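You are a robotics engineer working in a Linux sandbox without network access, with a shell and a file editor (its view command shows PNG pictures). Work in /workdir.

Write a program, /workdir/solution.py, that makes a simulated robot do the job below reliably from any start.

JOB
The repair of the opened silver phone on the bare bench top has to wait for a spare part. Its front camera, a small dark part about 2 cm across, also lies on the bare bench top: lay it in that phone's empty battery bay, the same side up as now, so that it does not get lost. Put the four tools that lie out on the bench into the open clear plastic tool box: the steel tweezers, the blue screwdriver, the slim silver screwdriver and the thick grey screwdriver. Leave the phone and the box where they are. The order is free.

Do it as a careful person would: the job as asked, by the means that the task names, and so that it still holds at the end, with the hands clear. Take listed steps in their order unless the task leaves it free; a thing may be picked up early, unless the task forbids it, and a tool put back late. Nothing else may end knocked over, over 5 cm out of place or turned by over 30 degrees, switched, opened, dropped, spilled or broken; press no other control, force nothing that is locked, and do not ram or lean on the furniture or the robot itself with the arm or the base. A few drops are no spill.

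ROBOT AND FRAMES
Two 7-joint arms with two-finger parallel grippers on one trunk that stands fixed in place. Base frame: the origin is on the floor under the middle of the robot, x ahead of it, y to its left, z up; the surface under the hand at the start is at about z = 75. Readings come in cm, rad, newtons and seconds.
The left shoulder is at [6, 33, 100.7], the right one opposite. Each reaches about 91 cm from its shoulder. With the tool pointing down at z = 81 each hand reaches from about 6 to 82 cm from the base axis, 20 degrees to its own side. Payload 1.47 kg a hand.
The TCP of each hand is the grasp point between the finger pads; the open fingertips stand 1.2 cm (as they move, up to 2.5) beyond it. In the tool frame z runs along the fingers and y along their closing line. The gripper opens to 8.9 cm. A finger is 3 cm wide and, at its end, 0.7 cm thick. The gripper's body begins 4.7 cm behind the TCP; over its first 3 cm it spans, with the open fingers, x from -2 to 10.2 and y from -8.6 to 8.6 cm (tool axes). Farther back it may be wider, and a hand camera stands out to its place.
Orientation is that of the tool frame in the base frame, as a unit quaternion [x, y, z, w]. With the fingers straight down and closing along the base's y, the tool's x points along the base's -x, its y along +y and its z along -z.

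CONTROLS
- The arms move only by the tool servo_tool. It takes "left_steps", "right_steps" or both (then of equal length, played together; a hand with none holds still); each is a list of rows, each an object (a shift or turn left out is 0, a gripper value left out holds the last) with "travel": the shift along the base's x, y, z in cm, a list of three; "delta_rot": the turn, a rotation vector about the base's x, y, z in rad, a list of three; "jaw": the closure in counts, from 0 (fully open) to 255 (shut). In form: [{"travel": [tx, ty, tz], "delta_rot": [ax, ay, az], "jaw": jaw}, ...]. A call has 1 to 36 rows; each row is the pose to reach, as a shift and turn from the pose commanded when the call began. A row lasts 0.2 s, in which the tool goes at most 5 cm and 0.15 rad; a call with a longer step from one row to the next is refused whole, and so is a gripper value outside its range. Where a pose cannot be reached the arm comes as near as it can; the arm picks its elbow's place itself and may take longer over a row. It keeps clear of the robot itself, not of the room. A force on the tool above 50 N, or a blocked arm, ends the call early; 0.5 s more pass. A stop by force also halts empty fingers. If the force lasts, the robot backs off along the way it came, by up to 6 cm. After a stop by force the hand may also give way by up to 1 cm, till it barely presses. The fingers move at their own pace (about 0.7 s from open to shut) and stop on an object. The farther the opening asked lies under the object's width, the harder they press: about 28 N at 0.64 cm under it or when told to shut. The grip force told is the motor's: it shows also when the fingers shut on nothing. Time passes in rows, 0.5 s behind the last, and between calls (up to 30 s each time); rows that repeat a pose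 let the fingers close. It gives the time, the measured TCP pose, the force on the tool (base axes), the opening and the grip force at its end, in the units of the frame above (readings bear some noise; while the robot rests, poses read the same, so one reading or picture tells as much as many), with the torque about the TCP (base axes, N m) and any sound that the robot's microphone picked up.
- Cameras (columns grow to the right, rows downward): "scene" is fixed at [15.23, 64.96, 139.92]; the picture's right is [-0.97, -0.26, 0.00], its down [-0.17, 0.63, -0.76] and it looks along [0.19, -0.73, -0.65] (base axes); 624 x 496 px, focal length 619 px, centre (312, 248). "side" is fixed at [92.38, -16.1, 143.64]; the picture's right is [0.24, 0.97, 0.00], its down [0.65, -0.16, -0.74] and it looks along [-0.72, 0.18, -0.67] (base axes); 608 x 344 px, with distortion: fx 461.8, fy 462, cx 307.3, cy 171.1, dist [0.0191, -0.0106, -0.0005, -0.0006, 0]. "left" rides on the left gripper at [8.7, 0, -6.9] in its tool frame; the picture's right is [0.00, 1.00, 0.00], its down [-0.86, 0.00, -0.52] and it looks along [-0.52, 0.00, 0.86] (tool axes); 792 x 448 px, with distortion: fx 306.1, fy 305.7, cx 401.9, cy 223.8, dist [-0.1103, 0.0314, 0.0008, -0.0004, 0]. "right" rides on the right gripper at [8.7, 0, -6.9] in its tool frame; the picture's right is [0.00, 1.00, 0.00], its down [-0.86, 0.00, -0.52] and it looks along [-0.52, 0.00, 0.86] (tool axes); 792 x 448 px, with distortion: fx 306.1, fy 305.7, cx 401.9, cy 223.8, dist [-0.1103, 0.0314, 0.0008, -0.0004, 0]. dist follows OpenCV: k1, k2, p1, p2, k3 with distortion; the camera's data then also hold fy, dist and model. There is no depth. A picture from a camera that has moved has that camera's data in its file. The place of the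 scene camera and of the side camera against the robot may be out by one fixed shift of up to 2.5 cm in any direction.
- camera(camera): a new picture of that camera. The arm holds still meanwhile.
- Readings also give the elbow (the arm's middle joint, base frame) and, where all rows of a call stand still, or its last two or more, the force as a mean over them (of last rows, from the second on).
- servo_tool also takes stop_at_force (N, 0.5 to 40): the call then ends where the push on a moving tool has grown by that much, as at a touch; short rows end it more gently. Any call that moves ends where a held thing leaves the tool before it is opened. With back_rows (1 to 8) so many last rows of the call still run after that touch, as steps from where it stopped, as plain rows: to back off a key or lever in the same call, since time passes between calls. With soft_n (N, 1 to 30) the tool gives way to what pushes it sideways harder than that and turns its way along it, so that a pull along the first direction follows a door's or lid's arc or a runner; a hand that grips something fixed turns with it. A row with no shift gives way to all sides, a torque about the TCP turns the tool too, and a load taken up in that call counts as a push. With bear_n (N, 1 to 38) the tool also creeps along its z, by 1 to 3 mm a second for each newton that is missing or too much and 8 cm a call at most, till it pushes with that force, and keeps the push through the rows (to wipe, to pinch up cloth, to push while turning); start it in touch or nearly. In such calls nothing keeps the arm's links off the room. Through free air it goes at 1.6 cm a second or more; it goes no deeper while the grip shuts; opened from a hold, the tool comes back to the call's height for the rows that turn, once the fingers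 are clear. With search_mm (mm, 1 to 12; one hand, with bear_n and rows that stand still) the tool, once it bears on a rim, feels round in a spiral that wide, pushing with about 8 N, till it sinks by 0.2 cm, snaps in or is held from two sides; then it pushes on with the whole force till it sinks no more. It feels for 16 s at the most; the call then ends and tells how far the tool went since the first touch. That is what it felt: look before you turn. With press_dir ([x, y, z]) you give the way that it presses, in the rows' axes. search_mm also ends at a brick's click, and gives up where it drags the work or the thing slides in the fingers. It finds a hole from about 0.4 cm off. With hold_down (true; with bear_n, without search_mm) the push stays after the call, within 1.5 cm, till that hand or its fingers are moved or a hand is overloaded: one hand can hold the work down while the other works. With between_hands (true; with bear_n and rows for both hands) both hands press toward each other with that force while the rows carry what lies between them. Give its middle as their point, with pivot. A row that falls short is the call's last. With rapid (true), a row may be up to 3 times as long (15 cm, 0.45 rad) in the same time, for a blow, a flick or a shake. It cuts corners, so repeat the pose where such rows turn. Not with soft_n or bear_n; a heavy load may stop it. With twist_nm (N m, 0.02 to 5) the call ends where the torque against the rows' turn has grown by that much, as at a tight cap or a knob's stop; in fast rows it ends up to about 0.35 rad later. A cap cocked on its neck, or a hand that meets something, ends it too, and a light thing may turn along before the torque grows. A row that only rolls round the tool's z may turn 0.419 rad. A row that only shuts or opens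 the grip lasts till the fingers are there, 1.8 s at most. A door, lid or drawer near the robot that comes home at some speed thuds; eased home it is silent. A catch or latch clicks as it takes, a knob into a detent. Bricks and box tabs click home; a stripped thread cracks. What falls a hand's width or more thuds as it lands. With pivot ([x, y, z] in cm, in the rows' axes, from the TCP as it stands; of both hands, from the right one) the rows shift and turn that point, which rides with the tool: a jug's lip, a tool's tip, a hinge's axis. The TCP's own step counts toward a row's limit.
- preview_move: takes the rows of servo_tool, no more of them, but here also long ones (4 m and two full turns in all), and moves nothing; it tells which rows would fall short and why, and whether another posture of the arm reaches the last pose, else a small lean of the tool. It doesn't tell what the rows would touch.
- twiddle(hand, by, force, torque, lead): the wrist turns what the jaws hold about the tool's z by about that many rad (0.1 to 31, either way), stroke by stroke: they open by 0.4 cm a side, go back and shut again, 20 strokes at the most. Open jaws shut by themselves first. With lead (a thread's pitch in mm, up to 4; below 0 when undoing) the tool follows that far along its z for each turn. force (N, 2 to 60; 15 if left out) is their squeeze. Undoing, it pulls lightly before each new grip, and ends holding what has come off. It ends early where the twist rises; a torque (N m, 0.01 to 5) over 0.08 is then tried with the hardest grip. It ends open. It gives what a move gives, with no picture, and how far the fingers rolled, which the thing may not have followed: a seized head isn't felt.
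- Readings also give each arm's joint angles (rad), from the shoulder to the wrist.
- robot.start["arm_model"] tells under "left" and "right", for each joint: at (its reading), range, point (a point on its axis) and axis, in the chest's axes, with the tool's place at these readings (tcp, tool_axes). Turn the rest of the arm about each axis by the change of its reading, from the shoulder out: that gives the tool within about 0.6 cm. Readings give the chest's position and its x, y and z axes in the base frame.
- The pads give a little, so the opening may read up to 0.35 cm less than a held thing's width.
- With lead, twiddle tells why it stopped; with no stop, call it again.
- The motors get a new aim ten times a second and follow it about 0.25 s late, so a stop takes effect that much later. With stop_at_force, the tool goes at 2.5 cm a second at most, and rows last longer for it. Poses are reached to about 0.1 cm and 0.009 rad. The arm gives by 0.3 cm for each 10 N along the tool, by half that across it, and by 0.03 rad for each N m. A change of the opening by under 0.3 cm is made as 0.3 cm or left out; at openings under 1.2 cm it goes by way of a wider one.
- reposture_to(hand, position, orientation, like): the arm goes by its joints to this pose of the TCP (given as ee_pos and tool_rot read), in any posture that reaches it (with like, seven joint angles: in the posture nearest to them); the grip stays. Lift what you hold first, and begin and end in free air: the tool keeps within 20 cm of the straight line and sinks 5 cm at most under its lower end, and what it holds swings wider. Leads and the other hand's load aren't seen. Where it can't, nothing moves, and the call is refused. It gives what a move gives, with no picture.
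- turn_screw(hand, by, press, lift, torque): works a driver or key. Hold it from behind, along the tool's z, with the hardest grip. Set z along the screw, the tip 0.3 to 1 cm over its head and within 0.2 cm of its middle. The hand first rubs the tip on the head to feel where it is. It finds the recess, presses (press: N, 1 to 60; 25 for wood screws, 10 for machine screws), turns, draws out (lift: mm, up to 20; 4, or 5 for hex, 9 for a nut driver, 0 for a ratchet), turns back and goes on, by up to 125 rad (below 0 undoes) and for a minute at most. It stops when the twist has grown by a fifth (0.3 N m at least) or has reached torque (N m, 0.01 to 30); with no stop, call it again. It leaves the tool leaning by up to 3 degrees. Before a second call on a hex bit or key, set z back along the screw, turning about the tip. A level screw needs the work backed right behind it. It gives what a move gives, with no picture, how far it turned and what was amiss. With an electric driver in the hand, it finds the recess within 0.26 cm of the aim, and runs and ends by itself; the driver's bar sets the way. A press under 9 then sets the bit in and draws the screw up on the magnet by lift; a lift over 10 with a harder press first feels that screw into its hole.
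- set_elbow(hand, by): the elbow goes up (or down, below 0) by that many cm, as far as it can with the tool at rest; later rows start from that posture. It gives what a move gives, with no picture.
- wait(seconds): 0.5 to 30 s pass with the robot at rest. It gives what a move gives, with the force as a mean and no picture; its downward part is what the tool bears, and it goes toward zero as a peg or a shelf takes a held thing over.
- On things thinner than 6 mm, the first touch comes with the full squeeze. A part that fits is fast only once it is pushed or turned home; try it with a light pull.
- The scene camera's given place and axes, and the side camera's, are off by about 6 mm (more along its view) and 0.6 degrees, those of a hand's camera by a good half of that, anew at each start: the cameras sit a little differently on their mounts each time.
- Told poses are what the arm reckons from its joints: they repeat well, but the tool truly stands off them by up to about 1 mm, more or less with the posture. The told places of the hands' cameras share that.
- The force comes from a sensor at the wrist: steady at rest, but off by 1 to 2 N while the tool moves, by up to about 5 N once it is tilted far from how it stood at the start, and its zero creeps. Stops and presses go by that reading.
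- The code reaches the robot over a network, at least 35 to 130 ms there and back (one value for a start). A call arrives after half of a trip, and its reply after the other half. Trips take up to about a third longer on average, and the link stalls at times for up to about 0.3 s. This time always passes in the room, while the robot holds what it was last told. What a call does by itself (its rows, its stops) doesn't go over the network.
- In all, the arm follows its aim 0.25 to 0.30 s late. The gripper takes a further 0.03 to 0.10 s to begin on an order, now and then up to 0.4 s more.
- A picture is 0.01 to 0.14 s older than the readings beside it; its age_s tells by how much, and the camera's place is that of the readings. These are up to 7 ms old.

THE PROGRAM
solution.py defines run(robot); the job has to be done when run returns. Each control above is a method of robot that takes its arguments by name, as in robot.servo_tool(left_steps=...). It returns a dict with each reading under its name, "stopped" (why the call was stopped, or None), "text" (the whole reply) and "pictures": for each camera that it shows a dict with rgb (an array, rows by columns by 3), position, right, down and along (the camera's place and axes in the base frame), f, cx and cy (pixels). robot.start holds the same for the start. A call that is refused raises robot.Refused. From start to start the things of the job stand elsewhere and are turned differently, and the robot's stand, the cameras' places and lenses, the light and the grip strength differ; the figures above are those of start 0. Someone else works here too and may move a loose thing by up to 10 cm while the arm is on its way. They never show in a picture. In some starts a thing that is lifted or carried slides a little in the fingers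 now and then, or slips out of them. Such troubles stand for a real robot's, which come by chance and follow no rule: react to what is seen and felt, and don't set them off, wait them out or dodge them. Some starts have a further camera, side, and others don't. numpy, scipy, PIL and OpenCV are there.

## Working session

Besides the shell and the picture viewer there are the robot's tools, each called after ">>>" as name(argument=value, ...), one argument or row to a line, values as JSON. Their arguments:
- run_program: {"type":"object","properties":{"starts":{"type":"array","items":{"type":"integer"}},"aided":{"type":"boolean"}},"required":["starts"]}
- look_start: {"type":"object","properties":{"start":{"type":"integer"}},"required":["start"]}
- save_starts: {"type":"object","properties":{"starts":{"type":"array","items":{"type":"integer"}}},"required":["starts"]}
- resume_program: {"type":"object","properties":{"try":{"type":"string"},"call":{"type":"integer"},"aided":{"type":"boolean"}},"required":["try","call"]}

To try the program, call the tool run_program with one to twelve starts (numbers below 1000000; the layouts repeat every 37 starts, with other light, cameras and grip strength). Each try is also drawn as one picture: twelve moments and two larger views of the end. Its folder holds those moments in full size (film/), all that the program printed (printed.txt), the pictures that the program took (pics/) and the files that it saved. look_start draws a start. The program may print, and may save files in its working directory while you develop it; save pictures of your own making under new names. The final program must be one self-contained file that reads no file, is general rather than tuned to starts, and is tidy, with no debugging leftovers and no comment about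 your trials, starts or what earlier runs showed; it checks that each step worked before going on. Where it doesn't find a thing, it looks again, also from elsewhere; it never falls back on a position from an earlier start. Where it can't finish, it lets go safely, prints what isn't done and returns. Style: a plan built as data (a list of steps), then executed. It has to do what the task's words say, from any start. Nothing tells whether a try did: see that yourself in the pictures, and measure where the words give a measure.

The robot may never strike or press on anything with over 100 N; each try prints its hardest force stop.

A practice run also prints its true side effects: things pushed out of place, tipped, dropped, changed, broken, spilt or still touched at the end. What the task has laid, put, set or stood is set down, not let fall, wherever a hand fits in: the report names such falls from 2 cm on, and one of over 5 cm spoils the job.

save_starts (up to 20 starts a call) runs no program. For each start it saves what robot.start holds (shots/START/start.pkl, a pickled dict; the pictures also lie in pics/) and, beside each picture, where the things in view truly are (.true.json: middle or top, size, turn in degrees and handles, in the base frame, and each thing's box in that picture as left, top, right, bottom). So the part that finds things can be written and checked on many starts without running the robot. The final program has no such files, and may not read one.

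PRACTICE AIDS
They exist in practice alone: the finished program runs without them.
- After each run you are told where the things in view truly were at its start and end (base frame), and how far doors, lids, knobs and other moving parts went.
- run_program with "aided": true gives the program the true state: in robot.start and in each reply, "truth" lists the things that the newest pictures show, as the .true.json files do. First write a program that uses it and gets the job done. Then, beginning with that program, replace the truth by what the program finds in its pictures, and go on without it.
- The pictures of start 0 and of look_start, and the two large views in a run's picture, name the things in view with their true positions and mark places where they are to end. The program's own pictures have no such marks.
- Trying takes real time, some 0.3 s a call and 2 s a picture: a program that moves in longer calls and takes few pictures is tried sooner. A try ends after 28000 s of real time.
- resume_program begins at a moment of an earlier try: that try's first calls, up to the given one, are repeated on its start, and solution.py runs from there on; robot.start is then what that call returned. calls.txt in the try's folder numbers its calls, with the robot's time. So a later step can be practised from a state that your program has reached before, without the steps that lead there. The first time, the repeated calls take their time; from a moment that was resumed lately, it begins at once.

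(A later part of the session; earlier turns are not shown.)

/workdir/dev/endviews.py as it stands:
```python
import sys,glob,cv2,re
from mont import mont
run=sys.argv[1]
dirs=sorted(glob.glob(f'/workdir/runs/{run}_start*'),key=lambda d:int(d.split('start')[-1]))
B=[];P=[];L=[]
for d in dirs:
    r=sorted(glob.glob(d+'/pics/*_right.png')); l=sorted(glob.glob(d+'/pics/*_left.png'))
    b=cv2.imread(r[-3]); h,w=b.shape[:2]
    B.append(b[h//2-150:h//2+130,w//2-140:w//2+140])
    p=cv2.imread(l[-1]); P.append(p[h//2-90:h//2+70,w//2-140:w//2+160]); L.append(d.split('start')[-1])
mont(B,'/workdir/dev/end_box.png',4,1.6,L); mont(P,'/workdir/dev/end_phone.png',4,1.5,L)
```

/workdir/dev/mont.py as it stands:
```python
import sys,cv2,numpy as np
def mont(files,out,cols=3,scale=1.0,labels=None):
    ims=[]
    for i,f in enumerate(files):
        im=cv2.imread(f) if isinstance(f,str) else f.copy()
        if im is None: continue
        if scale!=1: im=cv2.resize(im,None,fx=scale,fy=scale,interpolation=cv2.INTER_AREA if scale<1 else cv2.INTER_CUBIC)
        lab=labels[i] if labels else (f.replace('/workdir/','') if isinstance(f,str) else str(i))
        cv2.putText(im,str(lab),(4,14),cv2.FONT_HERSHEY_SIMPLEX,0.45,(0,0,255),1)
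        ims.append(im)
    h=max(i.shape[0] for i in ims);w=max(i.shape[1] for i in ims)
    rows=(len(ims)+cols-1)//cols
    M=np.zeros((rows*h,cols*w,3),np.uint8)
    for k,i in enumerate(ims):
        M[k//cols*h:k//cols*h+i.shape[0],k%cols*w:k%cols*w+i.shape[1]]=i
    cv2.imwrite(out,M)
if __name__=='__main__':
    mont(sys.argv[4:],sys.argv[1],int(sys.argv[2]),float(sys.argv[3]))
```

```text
truly, at the start (base frame, cm): front camera middle [42.8, 13.6, 75.2], turned 89.0 degrees; silver housing battery bay top [46.6, 23.9, 75.1], turned -90.0 degrees; curved tweezers middle [53.2, 3.0, 75.1], turned 49.0 degrees; clear tool box top [42.3, -35.4, 75.2], turned -81.0 degrees; five-point screwdriver middle [41.2, -10.0, 75.6], turned -90.0 degrees; cross screwdriver middle [41.8, -5.0, 75.7], turned -91.0 degrees; three-point screwdriver middle [41.8, -15.0, 75.8], turned -90.0 degrees; cotton wad middle [43.3, -29.7, 75.9]; brass-capped screwdriver swivel middle [40.0, -28.8, 75.8], turned to -0.2 degrees (shut 0.0, open 360.0); flat screwdriver swivel middle [38.0, -28.5, 75.9], turned to 0.0 degrees (shut 0.0, open 360.0); three-point screwdriver swivel middle [36.2, -15.0, 75.9], turned to -0.0 degrees (shut 0.0, open 360.0); ring magnet middle [43.1, -34.1, 75.7], turned -82.0 degrees; flat screwdriver middle [38.5, -33.8, 75.9], turned -174.0 degrees; brass-capped screwdriver middle [40.1, -34.8, 75.7], turned -180.0 degrees; tool box lid middle [52.4, -33.8, 76.2], turned to 188.0 degrees (shut 0.0, open 188.0); tool box middle [42.2, -35.4, 76.2], turned -81.0 degrees
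truly, at the end (base frame, cm): front camera middle [45.3, 24.2, 75.3], turned 90.0 degrees; silver housing battery bay top [46.6, 23.9, 75.1], turned -90.0 degrees; curved tweezers middle [44.2, -35.7, 76.3], turned 98.0 degrees; clear tool box top [42.4, -35.5, 75.2], turned -80.0 degrees; five-point screwdriver middle [39.5, -35.8, 75.8], turned 12.0 degrees; cross screwdriver middle [45.1, -35.9, 76.8], turned 9.0 degrees; three-point screwdriver middle [42.4, -36.0, 77.0], turned 11.0 degrees; tweezer arm middle [44.1, -36.7, 76.7], turned to 3.2 degrees (shut 0.0, open 3.0); three-point screwdriver swivel middle [43.4, -41.4, 76.9], turned to -0.1 degrees (shut 0.0, open 360.0); cross screwdriver swivel middle [46.1, -41.5, 76.9], turned to -0.0 degrees (shut 0.0, open 360.0); tool box middle [42.2, -35.5, 76.2], turned -80.0 degrees; brass-capped screwdriver middle [40.6, -34.9, 75.7], turned -170.0 degrees; ring magnet middle [43.2, -34.1, 75.7], turned -81.0 degrees; flat screwdriver middle [38.1, -34.0, 75.9], turned -178.0 degrees; five-point screwdriver swivel middle [39.7, -42.3, 76.1], turned to -2.9 degrees (shut 0.0, open 360.0); cotton wad middle [43.3, -29.8, 75.8]
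truly, parts that move: brass-capped screwdriver swivel turns from 0 (shut) to 360 (open) degrees: -0.2 at the start, -0.7 to 0.5 on the way, 0 at the end; flat screwdriver swivel turns from 0 (shut) to 360 (open) degrees: 0 at the start, 0 to 0 on the way, -0 at the end; three-point screwdriver swivel turns from 0 (shut) to 360 (open) degrees: -0 at the start, -0.1 to 4.8 on the way, -0.1 at the end; tool box lid turns from 0 (shut) to 188 (open) degrees: 188 at the start, 188 to 188 on the way, 188 at the end; cross screwdriver swivel turns from 0 (shut) to 360 (open) degrees: 0.1 at the start, -3.4 to 0.4 on the way, -0 at the end; tweezer arm turns from 0 (shut) to 3 (open) degrees: 3.2 at the start, -0 to 3.2 on the way, 3.2 at the end; five-point screwdriver swivel turns from 0 (shut) to 360 (open) degrees: 0.1 at the start, -26.2 to 0.1 on the way, -2.9 at the end; fan dial turns from 0 (shut) to 120 (open) degrees: 0 at the start, 0 to 0 on the way, 0 at the end

start 808097: the program ran to its end; ended at 283 s after 118 calls; force stops 0; side effects: none; picture: runs/029_start808097/film.png
truly, at the start (base frame, cm): front camera middle [51.0, 19.0, 75.2], turned -90.0 degrees; silver housing battery bay top [56.6, 28.9, 75.1], turned -90.0 degrees; curved tweezers middle [44.6, 10.8, 75.1], turned -86.0 degrees; clear tool box top [49.4, -25.3, 75.2], turned -71.0 degrees; five-point screwdriver middle [51.2, -5.0, 75.6], turned -90.0 degrees; cross screwdriver middle [51.8, 0.0, 75.7], turned -91.0 degrees; three-point screwdriver middle [51.8, -10.0, 75.8], turned -90.0 degrees; three-point screwdriver swivel middle [46.3, -10.0, 75.9], turned to -0.0 degrees (shut 0.0, open 360.0); flat screwdriver swivel middle [44.0, -19.2, 75.9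], turned to 0.0 degrees (shut 0.0, open 360.0); brass-capped screwdriver swivel middle [46.1, -19.1, 75.8], turned to -0.2 degrees (shut 0.0, open 360.0); five-point screwdriver swivel middle [44.7, -5.0, 75.9], turned to 0.1 degrees (shut 0.0, open 360.0); cotton wad middle [49.5, -19.5, 75.9]; flat screwdriver middle [45.4, -24.4, 75.9], turned -165.0 degrees; brass-capped screwdriver middle [47.1, -25.1, 75.7], turned -170.0 degrees; ring magnet middle [50.0, -23.8, 75.7], turned -72.0 degrees; fan rotor middle [69.7, 36.0, 115.6], turned to -0.2 degrees (shut 0.0, open 360.0)
truly, at the end (base frame, cm): front camera middle [54.7, 28.7, 75.3], turned -91.0 degrees; silver housing battery bay top [56.6, 28.9, 75.1], turned -90.0 degrees; curved tweezers middle [51.4, -25.5, 76.3], turned 110.0 degrees; clear tool box top [49.4, -25.4, 75.2], turned -71.0 degrees; five-point screwdriver middle [46.7, -26.3, 76.6], turned 10.0 degrees; cross screwdriver middle [52.2, -25.3, 76.8], turned 19.0 degrees; three-point screwdriver middle [49.3, -25.9, 77.0], turned 19.0 degrees; five-point screwdriver swivel middle [47.9, -32.7, 76.1], turned to 73.7 degrees (shut 0.0, open 360.0); three-point screwdriver swivel middle [51.1, -31.2, 76.9], turned to -0.4 degrees (shut 0.0, open 360.0); cross screwdriver swivel middle [54.1, -30.7, 76.9], turned to -6.1 degrees (shut 0.0, open 360.0); rubber press block middle [52.2, -31.9, 75.6], turned -71.0 degrees; tweezer arm middle [51.4, -26.5, 76.7], turned to 3.2 degrees (shut 0.0, open 3.0); flat screwdriver middle [45.3, -24.6, 75.9], turned -165.0 degrees; brass-capped screwdriver middle [47.1, -25.2, 75.7], turned -169.0 degrees; tool box middle [49.2, -25.5, 76.2], turned -71.0 degrees; ring magnet middle [49.9, -23.9, 75.7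], turned -72.0 degrees
truly, parts that move: three-point screwdriver swivel turns from 0 (shut) to 360 (open) degrees: -0 at the start, -0.4 to -0 on the way, -0.4 at the end; flat screwdriver swivel turns from 0 (shut) to 360 (open) degrees: 0 at the start, -0.1 to 0 on the way, -0.1 at the end; brass-capped screwdriver swivel turns from 0 (shut) to 360 (open) degrees: -0.2 at the start, -0.8 to 0.9 on the way, -0.3 at the end; five-point screwdriver swivel turns from 0 (shut) to 360 (open) degrees: 0.1 at the start, -0 to 73.7 on the way, 73.7 at the end; fan rotor turns from 0 (shut) to 360 (open) degrees: -0.2 at the start, -0.2 to -0.2 on the way, -0.2 at the end; cross screwdriver swivel turns from 0 (shut) to 360 (open) degrees: 0.1 at the start, -6.4 to 1.8 on the way, -6.1 at the end; tool box lid turns from 0 (shut) to 188 (open) degrees: 188 at the start, 188 to 188 on the way, 188 at the end; tweezer arm turns from 0 (shut) to 3 (open) degrees: 3.2 at the start, -0 to 3.2 on the way, 3.2 at the end
Setback: the tweezers had moved
Setback: the tweezers lay otherwise than expected

start 1717: the program ran to its end; ended at 262 s after 109 calls; force stops 0; side effects: none; picture: runs/029_start1717/film.png
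truly, at the start (base frame, cm): front camera middle [37.8, 9.7, 75.2], turned -13.0 degrees; silver housing battery bay top [41.6, 18.9, 75.1], turned -90.0 degrees; curved tweezers middle [48.3, -10.6, 75.1], turned 49.0 degrees; clear tool box top [35.5, -39.0, 75.2], turned -148.0 degrees; five-point screwdriver middle [36.2, -15.0, 75.6], turned -90.0 degrees; cross screwdriver middle [36.8, -10.0, 75.7], turned -91.0 degrees; three-point screwdriver middle [36.8, -20.0, 75.8], turned -90.0 degrees; fan rotor middle [54.7, 25.9, 115.6], turned to -0.2 degrees (shut 0.0, open 360.0); tilting fan head middle [54.7, 28.9, 115.7], turned to -0.0 degrees (shut 0.0, open 30.0); flat screwdriver swivel middle [40.1, -32.3, 75.9], turned to 0.0 degrees (shut 0.0, open 360.0); fan dial middle [51.6, 33.1, 95.1], turned to 0.0 degrees (shut 0.0, open 120.0); flat screwdriver middle [35.4, -34.9, 75.9], turned 119.0 degrees; brass-capped screwdriver swivel middle [40.7, -34.3, 75.8], turned to -0.2 degrees (shut 0.0, open 360.0); speaker module middle [37.0, 16.0, 75.3], turned -90.0 degrees; brass-capped screwdriver middle [35.2, -36.7, 75.7], turned 113.0 degrees; logic board middle [42.9, 17.1, 75.3], turned -90.0 degrees
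truly, at the end (base frame, cm): front camera middle [40.4, 18.5, 75.3], turned -1.0 degrees; silver housing battery bay top [41.6, 18.9, 75.1], turned -90.0 degrees; curved tweezers middle [36.0, -41.1, 76.3], turned 32.0 degrees; clear tool box top [35.5, -39.3, 75.2], turned -147.0 degrees; five-point screwdriver middle [34.1, -36.5, 76.6], turned -63.0 degrees; cross screwdriver middle [36.4, -42.0, 76.8], turned -57.0 degrees; three-point screwdriver middle [35.0, -39.4, 77.0], turned -63.0 degrees; cotton wad middle [41.1, -37.8, 75.8]; brass-capped screwdriver swivel middle [40.6, -34.4, 75.8], turned to 32.7 degrees (shut 0.0, open 360.0); flat screwdriver swivel middle [40.0, -32.4, 75.9], turned to -0.1 degrees (shut 0.0, open 360.0); flat screwdriver middle [35.2, -34.8, 75.9], turned 117.0 degrees; tweezer arm middle [35.0, -41.4, 76.7], turned to 3.2 degrees (shut 0.0, open 3.0); brass-capped screwdriver middle [35.1, -36.8, 75.7], turned 113.0 degrees; ring magnet middle [37.1, -39.5, 75.7], turned -147.0 degrees; tool box middle [35.5, -39.2, 76.2], turned -147.0 degrees; tool box lid middle [41.2, -47.8, 76.1], turned to 188.0 degrees (shut 0.0, open 188.0)
truly, parts that move: fan rotor turns from 0 (shut) to 360 (open) degrees: -0.2 at the start, -0.2 to -0.2 on the way, -0.2 at the end; tilting fan head turns from 0 (shut) to 30 (open) degrees: -0 at the start, -0 to -0 on the way, -0 at the end; flat screwdriver swivel turns from 0 (shut) to 360 (open) degrees: 0 at the start, -2.2 to 0 on the way, -0.1 at the end; fan dial turns from 0 (shut) to 120 (open) degrees: 0 at the start, 0 to 0 on the way, 0 at the end; brass-capped screwdriver swivel turns from 0 (shut) to 360 (open) degrees: -0.2 at the start, -0.2 to 32.7 on the way, 32.7 at the end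; three-point screwdriver swivel turns from 0 (shut) to 360 (open) degrees: -0 at the start, -0.5 to 39 on the way, 39 at the end; tool box lid turns from 0 (shut) to 188 (open) degrees: 188 at the start, 188 to 188 on the way, 188 at the end; tweezer arm turns from 0 (shut) to 3 (open) degrees: 3.2 at the start, 0 to 3.2 on the way, 3.2 at the end

start 90210: the program ran to its end; ended at 274 s after 110 calls; force stops 0; side effects: none; picture: runs/029_start90210/film.png
truly, at the start (base frame, cm): front camera middle [36.4, 15.7, 75.2], turned 70.0 degrees; silver housing battery bay top [41.6, 23.9, 75.1], turned -90.0 degrees; curved tweezers middle [35.8, 6.1, 75.1], turned 83.0 degrees; clear tool box top [32.4, -32.2, 75.2], turned 87.0 degrees; five-point screwdriver middle [36.2, -10.0, 75.6], turned -90.0 degrees; cross screwdriver middle [36.8, -5.0, 75.7], turned -91.0 degrees; three-point screwdriver middle [36.8, -15.0, 75.8], turned -90.0 degrees; fan rotor middle [54.7, 30.9, 115.6], turned to -0.2 degrees (shut 0.0, open 360.0); tilting fan head middle [54.7, 33.9, 115.7], turned to -0.0 degrees (shut 0.0, open 30.0); fan dial middle [51.6, 38.1, 95.1], turned to 0.0 degrees (shut 0.0, open 120.0); logic board middle [42.9, 22.1, 75.3], turned -90.0 degrees; rear camera middle [48.1, 20.9, 75.3], turned -90.0 degrees; opened phone middle [42.0, 23.0, 75.3], turned -90.0 degrees; speaker module middle [37.0, 21.0, 75.3], turned -90.0 degrees; rubber press block middle [32.2, -25.1, 75.6], turned 88.0 degrees; three-point screwdriver swivel middle [31.2, -15.0, 75.9], turned to -0.0 degrees (shut 0.0, open 360.0)
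truly, at the end (base frame, cm): front camera middle [40.4, 24.2, 75.3], turned 90.0 degrees; silver housing battery bay top [41.6, 23.9, 75.1], turned -90.0 degrees; curved tweezers middle [30.5, -31.6, 76.3], turned -93.0 degrees; clear tool box top [32.5, -32.2, 75.2], turned 87.0 degrees; five-point screwdriver middle [35.3, -32.4, 76.6], turned 169.0 degrees; cross screwdriver middle [29.7, -31.3, 76.8], turned 177.0 degrees; three-point screwdriver middle [32.9, -31.6, 77.0], turned 177.0 degrees; flat screwdriver middle [36.0, -34.5, 75.9], turned -8.0 degrees; flat screwdriver swivel middle [35.3, -39.8, 75.9], turned to -0.0 degrees (shut 0.0, open 360.0); brass-capped screwdriver middle [34.5, -33.2, 75.7], turned -10.0 degrees; brass-capped screwdriver swivel middle [33.4, -39.1, 75.8], turned to -0.3 degrees (shut 0.0, open 360.0); tool box middle [32.6, -32.2, 76.2], turned 87.0 degrees; tweezer arm middle [30.9, -30.6, 76.7], turned to 3.2 degrees (shut 0.0, open 3.0); five-point screwdriver swivel middle [36.6, -26.0, 76.1], turned to 76.3 degrees (shut 0.0, open 360.0); ring magnet middle [31.4, -33.3, 75.7], turned 87.0 degrees; three-point screwdriver swivel middle [33.1, -26.1, 76.9], turned to -0.4 degrees (shut 0.0, open 360.0)
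truly, parts that move: fan rotor turns from 0 (shut) to 360 (open) degrees: -0.2 at the start, -0.2 to -0.2 on the way, -0.2 at the end; tilting fan head turns from 0 (shut) to 30 (open) degrees: -0 at the start, -0 to -0 on the way, -0 at the end; fan dial turns from 0 (shut) to 120 (open) degrees: 0 at the start, 0 to 0 on the way, 0 at the end; three-point screwdriver swivel turns from 0 (shut) to 360 (open) degrees: -0 at the start, -0.4 to 2.3 on the way, -0.4 at the end; five-point screwdriver swivel turns from 0 (shut) to 360 (open) degrees: 0.1 at the start, -0.2 to 76.3 on the way, 76.3 at the end; cross screwdriver swivel turns from 0 (shut) to 360 (open) degrees: 0.1 at the start, -10 to 6.7 on the way, 6.7 at the end; flat screwdriver swivel turns from 0 (shut) to 360 (open) degrees: 0 at the start, -0.1 to 0 on the way, -0 at the end; brass-capped screwdriver swivel turns from 0 (shut) to 360 (open) degrees: -0.1 at the start, -0.7 to 1.6 on the way, -0.3 at the end

start 55555: the program ran to its end; ended at 277 s after 109 calls; force stops 0; side effects: none; picture: runs/029_start55555/film.png
truly, at the start (base frame, cm): front camera middle [37.7, 8.6, 75.2], turned 154.0 degrees; silver housing battery bay top [41.6, 18.9, 75.1], turned -90.0 degrees; curved tweezers middle [42.4, -1.0, 75.1], turned 175.0 degrees; clear tool box top [42.1, -38.2, 75.2], turned 26.0 degrees; five-point screwdriver middle [36.2, -15.0, 75.6], turned -90.0 degrees; cross screwdriver middle [36.8, -10.0, 75.7], turned -91.0 degrees; three-point screwdriver middle [36.8, -20.0, 75.8], turned -90.0 degrees; fan rotor middle [54.7, 25.9, 115.6], turned to -0.2 degrees (shut 0.0, open 360.0); tilting fan head middle [54.7, 28.9, 115.7], turned to -0.0 degrees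 (shut 0.0, open 30.0); tool box lid middle [37.5, -29.0, 76.2], turned to 188.0 degrees (shut 0.0, open 188.0); fan dial middle [51.6, 33.1, 95.1], turned to 0.0 degrees (shut 0.0, open 120.0); three-point screwdriver swivel middle [31.2, -20.0, 75.9], turned to -0.0 degrees (shut 0.0, open 360.0); five-point screwdriver swivel middle [29.7, -15.0, 75.9], turned to 0.1 degrees (shut 0.0, open 360.0); speaker module middle [37.0, 16.0, 75.3], turned -90.0 degrees; logic board middle [42.9, 17.1, 75.3], turned -90.0 degrees; rubber press block middle [48.2, -34.6, 75.6], turned 27.0 degrees
truly, at the end (base frame, cm): front camera middle [39.7, 19.4, 75.3], turned 179.0 degrees; silver housing battery bay top [41.6, 18.9, 75.1], turned -90.0 degrees; curved tweezers middle [41.9, -36.5, 76.3], turned -156.0 degrees; clear tool box top [42.1, -38.1, 75.2], turned 27.0 degrees; five-point screwdriver middle [43.5, -40.5, 76.6], turned 108.0 degrees; cross screwdriver middle [41.9, -35.2, 76.8], turned 115.0 degrees; three-point screwdriver middle [43.4, -38.0, 77.0], turned 117.0 degrees; tweezer arm middle [42.9, -36.4, 76.7], turned to 3.2 degrees (shut 0.0, open 3.0); cross screwdriver swivel middle [47.0, -32.8, 76.9], turned to -0.1 degrees (shut 0.0, open 360.0); three-point screwdriver swivel middle [48.3, -35.5, 76.9], turned to -0.9 degrees (shut 0.0, open 360.0); ring magnet middle [40.6, -37.7, 75.7], turned 26.0 degrees; tool box middle [42.2, -38.2, 76.2], turned 27.0 degrees; brass-capped screwdriver middle [42.3, -40.4, 75.7], turned -71.0 degrees; cotton wad middle [36.4, -38.9, 75.8]; flat screwdriver middle [41.8, -42.2, 75.9], turned -67.0 degrees; rubber press block middle [48.2, -34.4, 75.6], turned 27.0 degrees
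truly, parts that move: fan rotor turns from 0 (shut) to 360 (open) degrees: -0.2 at the start, -0.2 to -0.2 on the way, -0.2 at the end; tilting fan head turns from 0 (shut) to 30 (open) degrees: -0 at the start, -0 to -0 on the way, -0 at the end; tool box lid turns from 0 (shut) to 188 (open) degrees: 188 at the start, 188 to 188 on the way, 188 at the end; fan dial turns from 0 (shut) to 120 (open) degrees: 0 at the start, 0 to 0 on the way, 0 at the end; three-point screwdriver swivel turns from 0 (shut) to 360 (open) degrees: -0 at the start, -4 to 5.6 on the way, -0.9 at the end; five-point screwdriver swivel turns from 0 (shut) to 360 (open) degrees: 0.1 at the start, 0.1 to 73.5 on the way, 73.5 at the end; cross screwdriver swivel turns from 0 (shut) to 360 (open) degrees: 0.1 at the start, -10.5 to 4.6 on the way, -0.1 at the end; brass-capped screwdriver swivel turns from 0 (shut) to 360 (open) degrees: -0.1 at the start, -0.7 to 0.5 on the way, -0.4 at the end

start 31337: the program ran to its end; ended at 271 s after 111 calls; force stops 0; side effects: none; picture: runs/029_start31337/film.png
truly, at the start (base frame, cm): front camera middle [38.6, 7.1, 75.2], turned -67.0 degrees; silver housing battery bay top [41.6, 18.9, 75.1], turned -90.0 degrees; curved tweezers middle [39.3, 1.5, 75.1], turned -29.0 degrees; clear tool box top [33.6, -38.1, 75.2], turned -80.0 degrees; five-point screwdriver middle [36.2, -15.0, 75.6], turned -90.0 degrees; cross screwdriver middle [36.8, -10.0, 75.7], turned -91.0 degrees; three-point screwdriver middle [36.8, -20.0, 75.8], turned -90.0 degrees; fan rotor middle [54.7, 26.0, 115.6], turned to -0.2 degrees (shut 0.0, open 360.0); tilting fan head middle [54.7, 28.9, 115.7], turned to -0.0 degrees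 (shut 0.0, open 30.0); tool box lid middle [43.7, -36.4, 76.2], turned to 188.0 degrees (shut 0.0, open 188.0); tweezer arm middle [38.6, 2.2, 75.5], turned to 3.2 degrees (shut 0.0, open 3.0); cotton wad middle [34.6, -32.4, 75.9]; ring magnet middle [34.4, -36.7, 75.7], turned -81.0 degrees; tool box middle [33.5, -38.1, 76.2], turned -80.0 degrees; fan dial middle [51.6, 33.1, 95.1], turned to 0.0 degrees (shut 0.0, open 120.0); brass-capped screwdriver middle [31.4, -37.5, 75.7], turned -179.0 degrees
truly, at the end (base frame, cm): front camera middle [39.7, 18.7, 75.3], turned -91.0 degrees; silver housing battery bay top [41.6, 18.9, 75.1], turned -90.0 degrees; curved tweezers middle [35.3, -38.7, 76.3], turned 97.0 degrees; clear tool box top [33.5, -38.2, 75.2], turned -80.0 degrees; five-point screwdriver middle [30.6, -38.8, 76.6], turned 3.0 degrees; cross screwdriver middle [36.3, -38.5, 76.8], turned 10.0 degrees; three-point screwdriver middle [33.4, -38.6, 77.0], turned 10.0 degrees; tool box lid middle [43.7, -36.4, 76.1], turned to 188.0 degrees (shut 0.0, open 188.0); tweezer arm middle [35.2, -39.6, 76.7], turned to 3.2 degrees (shut 0.0, open 3.0); cross screwdriver swivel middle [37.3, -44.1, 76.9], turned to 0.0 degrees (shut 0.0, open 360.0); ring magnet middle [34.4, -36.8, 75.7], turned -81.0 degrees; cotton wad middle [34.5, -32.5, 75.8]; three-point screwdriver swivel middle [34.3, -44.1, 76.9], turned to -0.2 degrees (shut 0.0, open 360.0); tool box middle [33.4, -38.2, 76.2], turned -80.0 degrees; brass-capped screwdriver middle [31.2, -37.6, 75.7], turned -180.0 degrees; rubber press block middle [35.3, -45.0, 75.6], turned -80.0 degrees
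truly, parts that move: fan rotor turns from 0 (shut) to 360 (open) degrees: -0.2 at the start, -0.2 to -0.2 on the way, -0.2 at the end; tilting fan head turns from 0 (shut) to 30 (open) degrees: -0 at the start, -0 to -0 on the way, -0 at the end; tool box lid turns from 0 (shut) to 188 (open) degrees: 188 at the start, 188 to 188 on the way, 188 at the end; tweezer arm turns from 0 (shut) to 3 (open) degrees: 3.2 at the start, -0 to 3.2 on the way, 3.2 at the end; fan dial turns from 0 (shut) to 120 (open) degrees: 0 at the start, 0 to 0 on the way, 0 at the end; brass-capped screwdriver swivel turns from 0 (shut) to 360 (open) degrees: -0.2 at the start, -0.4 to 1.3 on the way, -0.4 at the end; flat screwdriver swivel turns from 0 (shut) to 360 (open) degrees: 0 at the start, 0 to 0 on the way, 0 at the end; cross screwdriver swivel turns from 0 (shut) to 360 (open) degrees: 0.1 at the start, -0.4 to 1.8 on the way, 0 at the end
```

```bash
cd /workdir/dev && sed -i 's/h\/\/2-150:h\/\/2+130/h\/\/2-185:h\/\/2+95/' endviews.py && python endviews.py 029 && ls ../runs/029_start271828/pics/*_right.png | tail -26 | xargs -n1 basename | tr '\n' ' '; md5sum ../solution.py
```

```text
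097_right.png 100_right.png 103_right.png 109_right.png 111_right.png 120_right.png 122_right.png 125_right.png 132_right.png 134_right.png 137_right.png 139_right.png 142_right.png 149_right.png 151_right.png 154_right.png 156_right.png 159_right.png 172_right.png 175_right.png 178_right.png 183_right.png 187_right.png 194_right.png 197_right.png 199_right.png 3c964f8c4681b714186401437e2d0238  ../solution.py
```

View /workdir/dev/end_box.png

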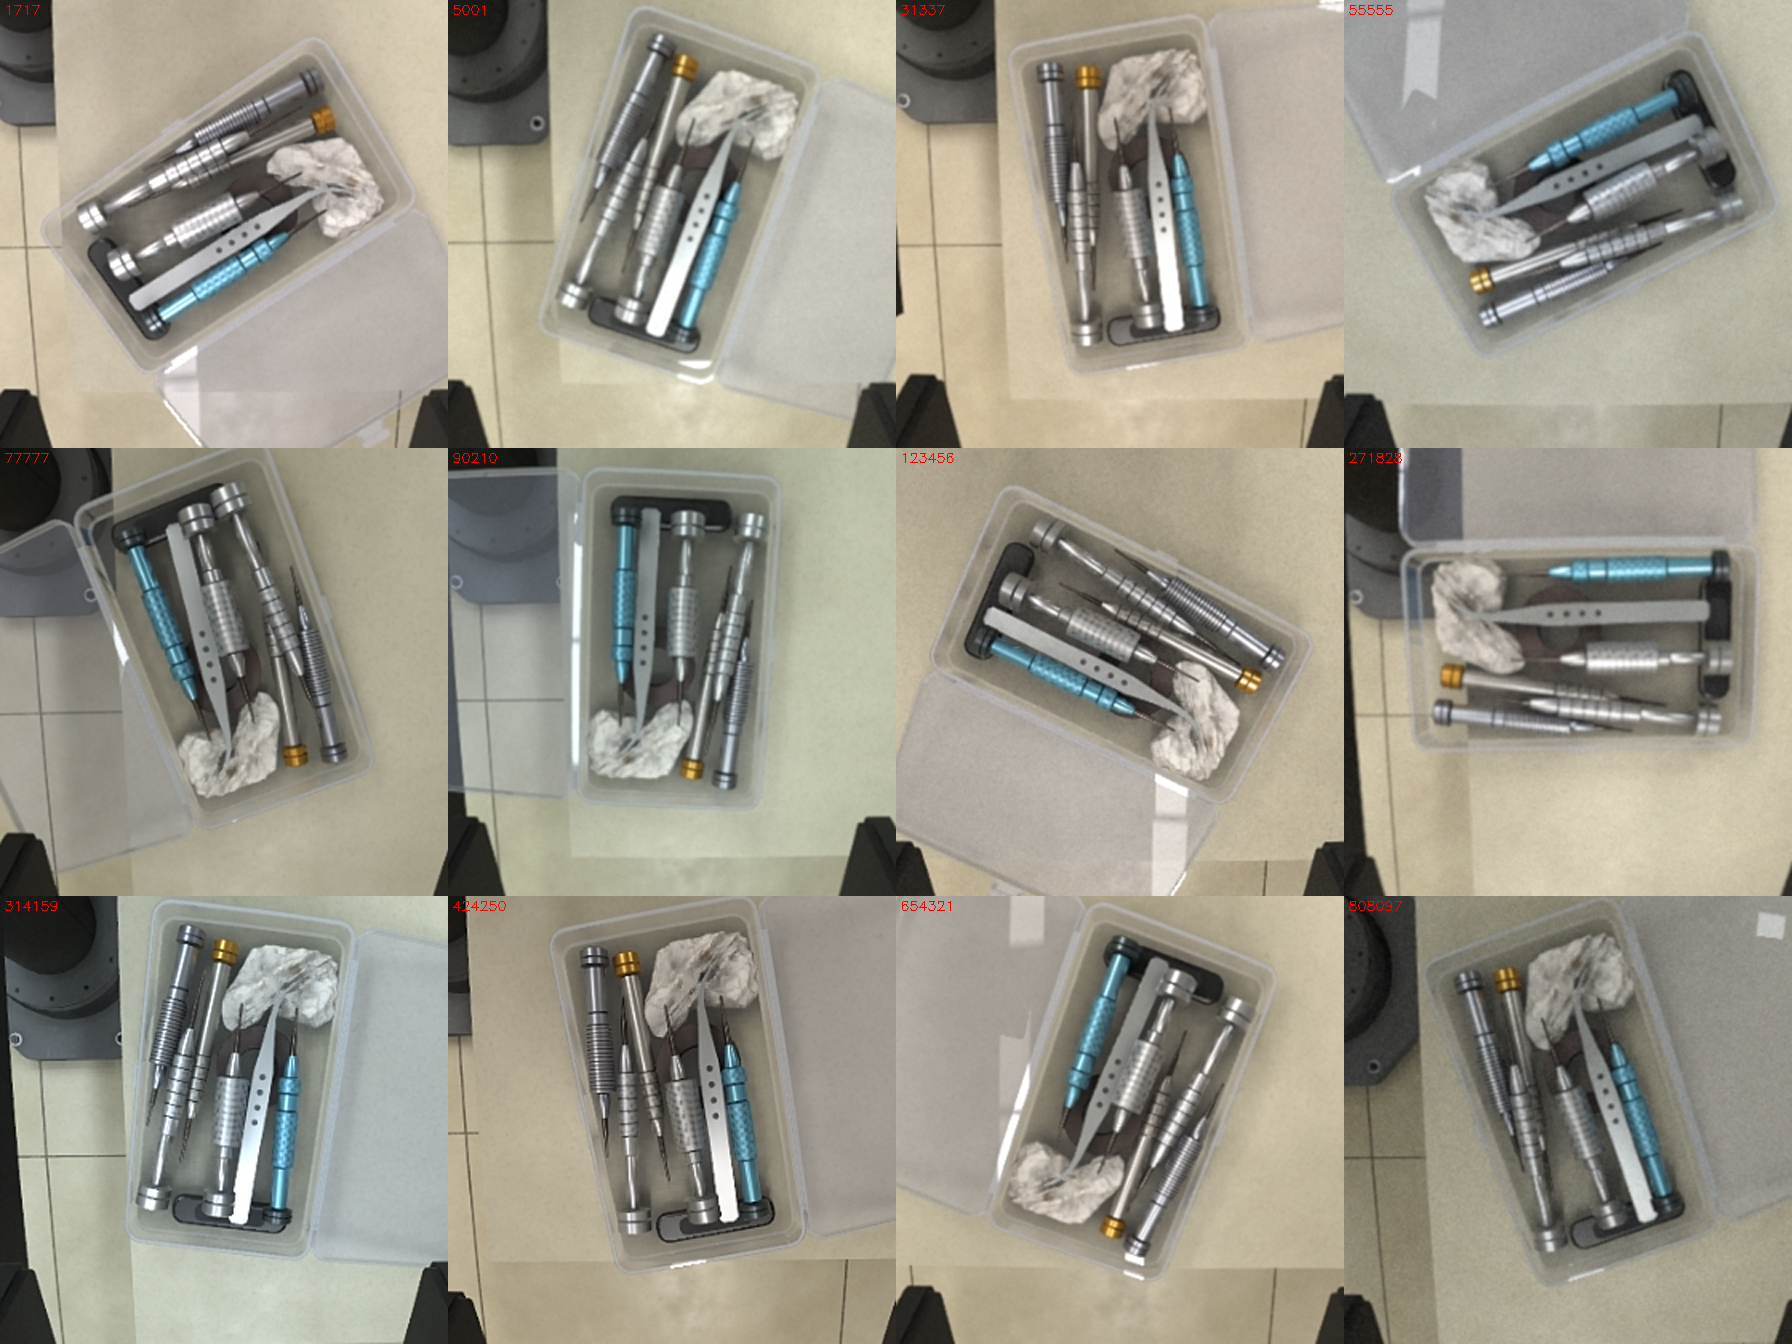

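View /workdir/dev/end_phone.png

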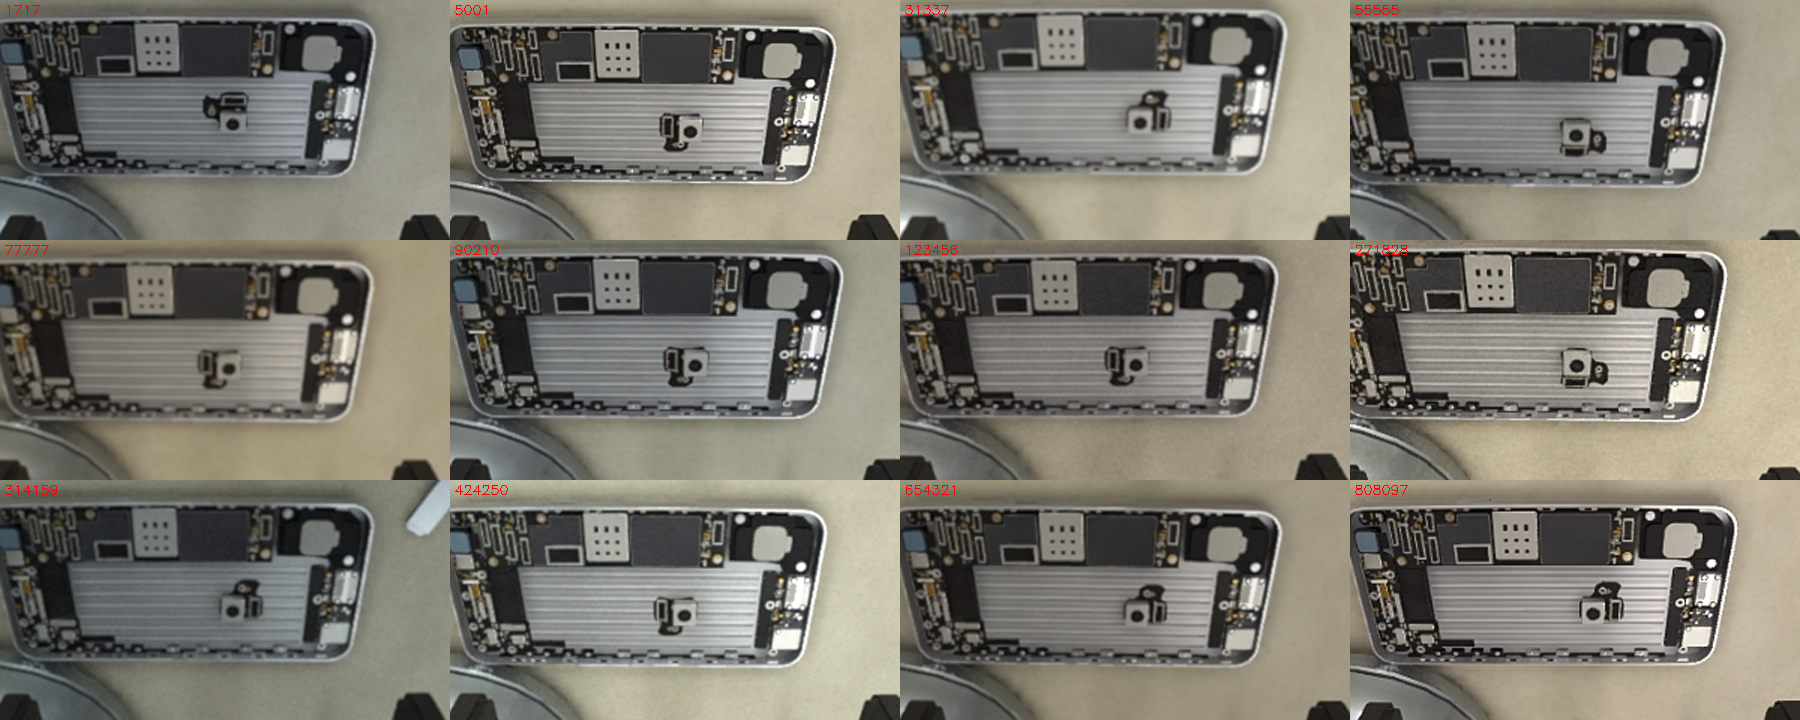

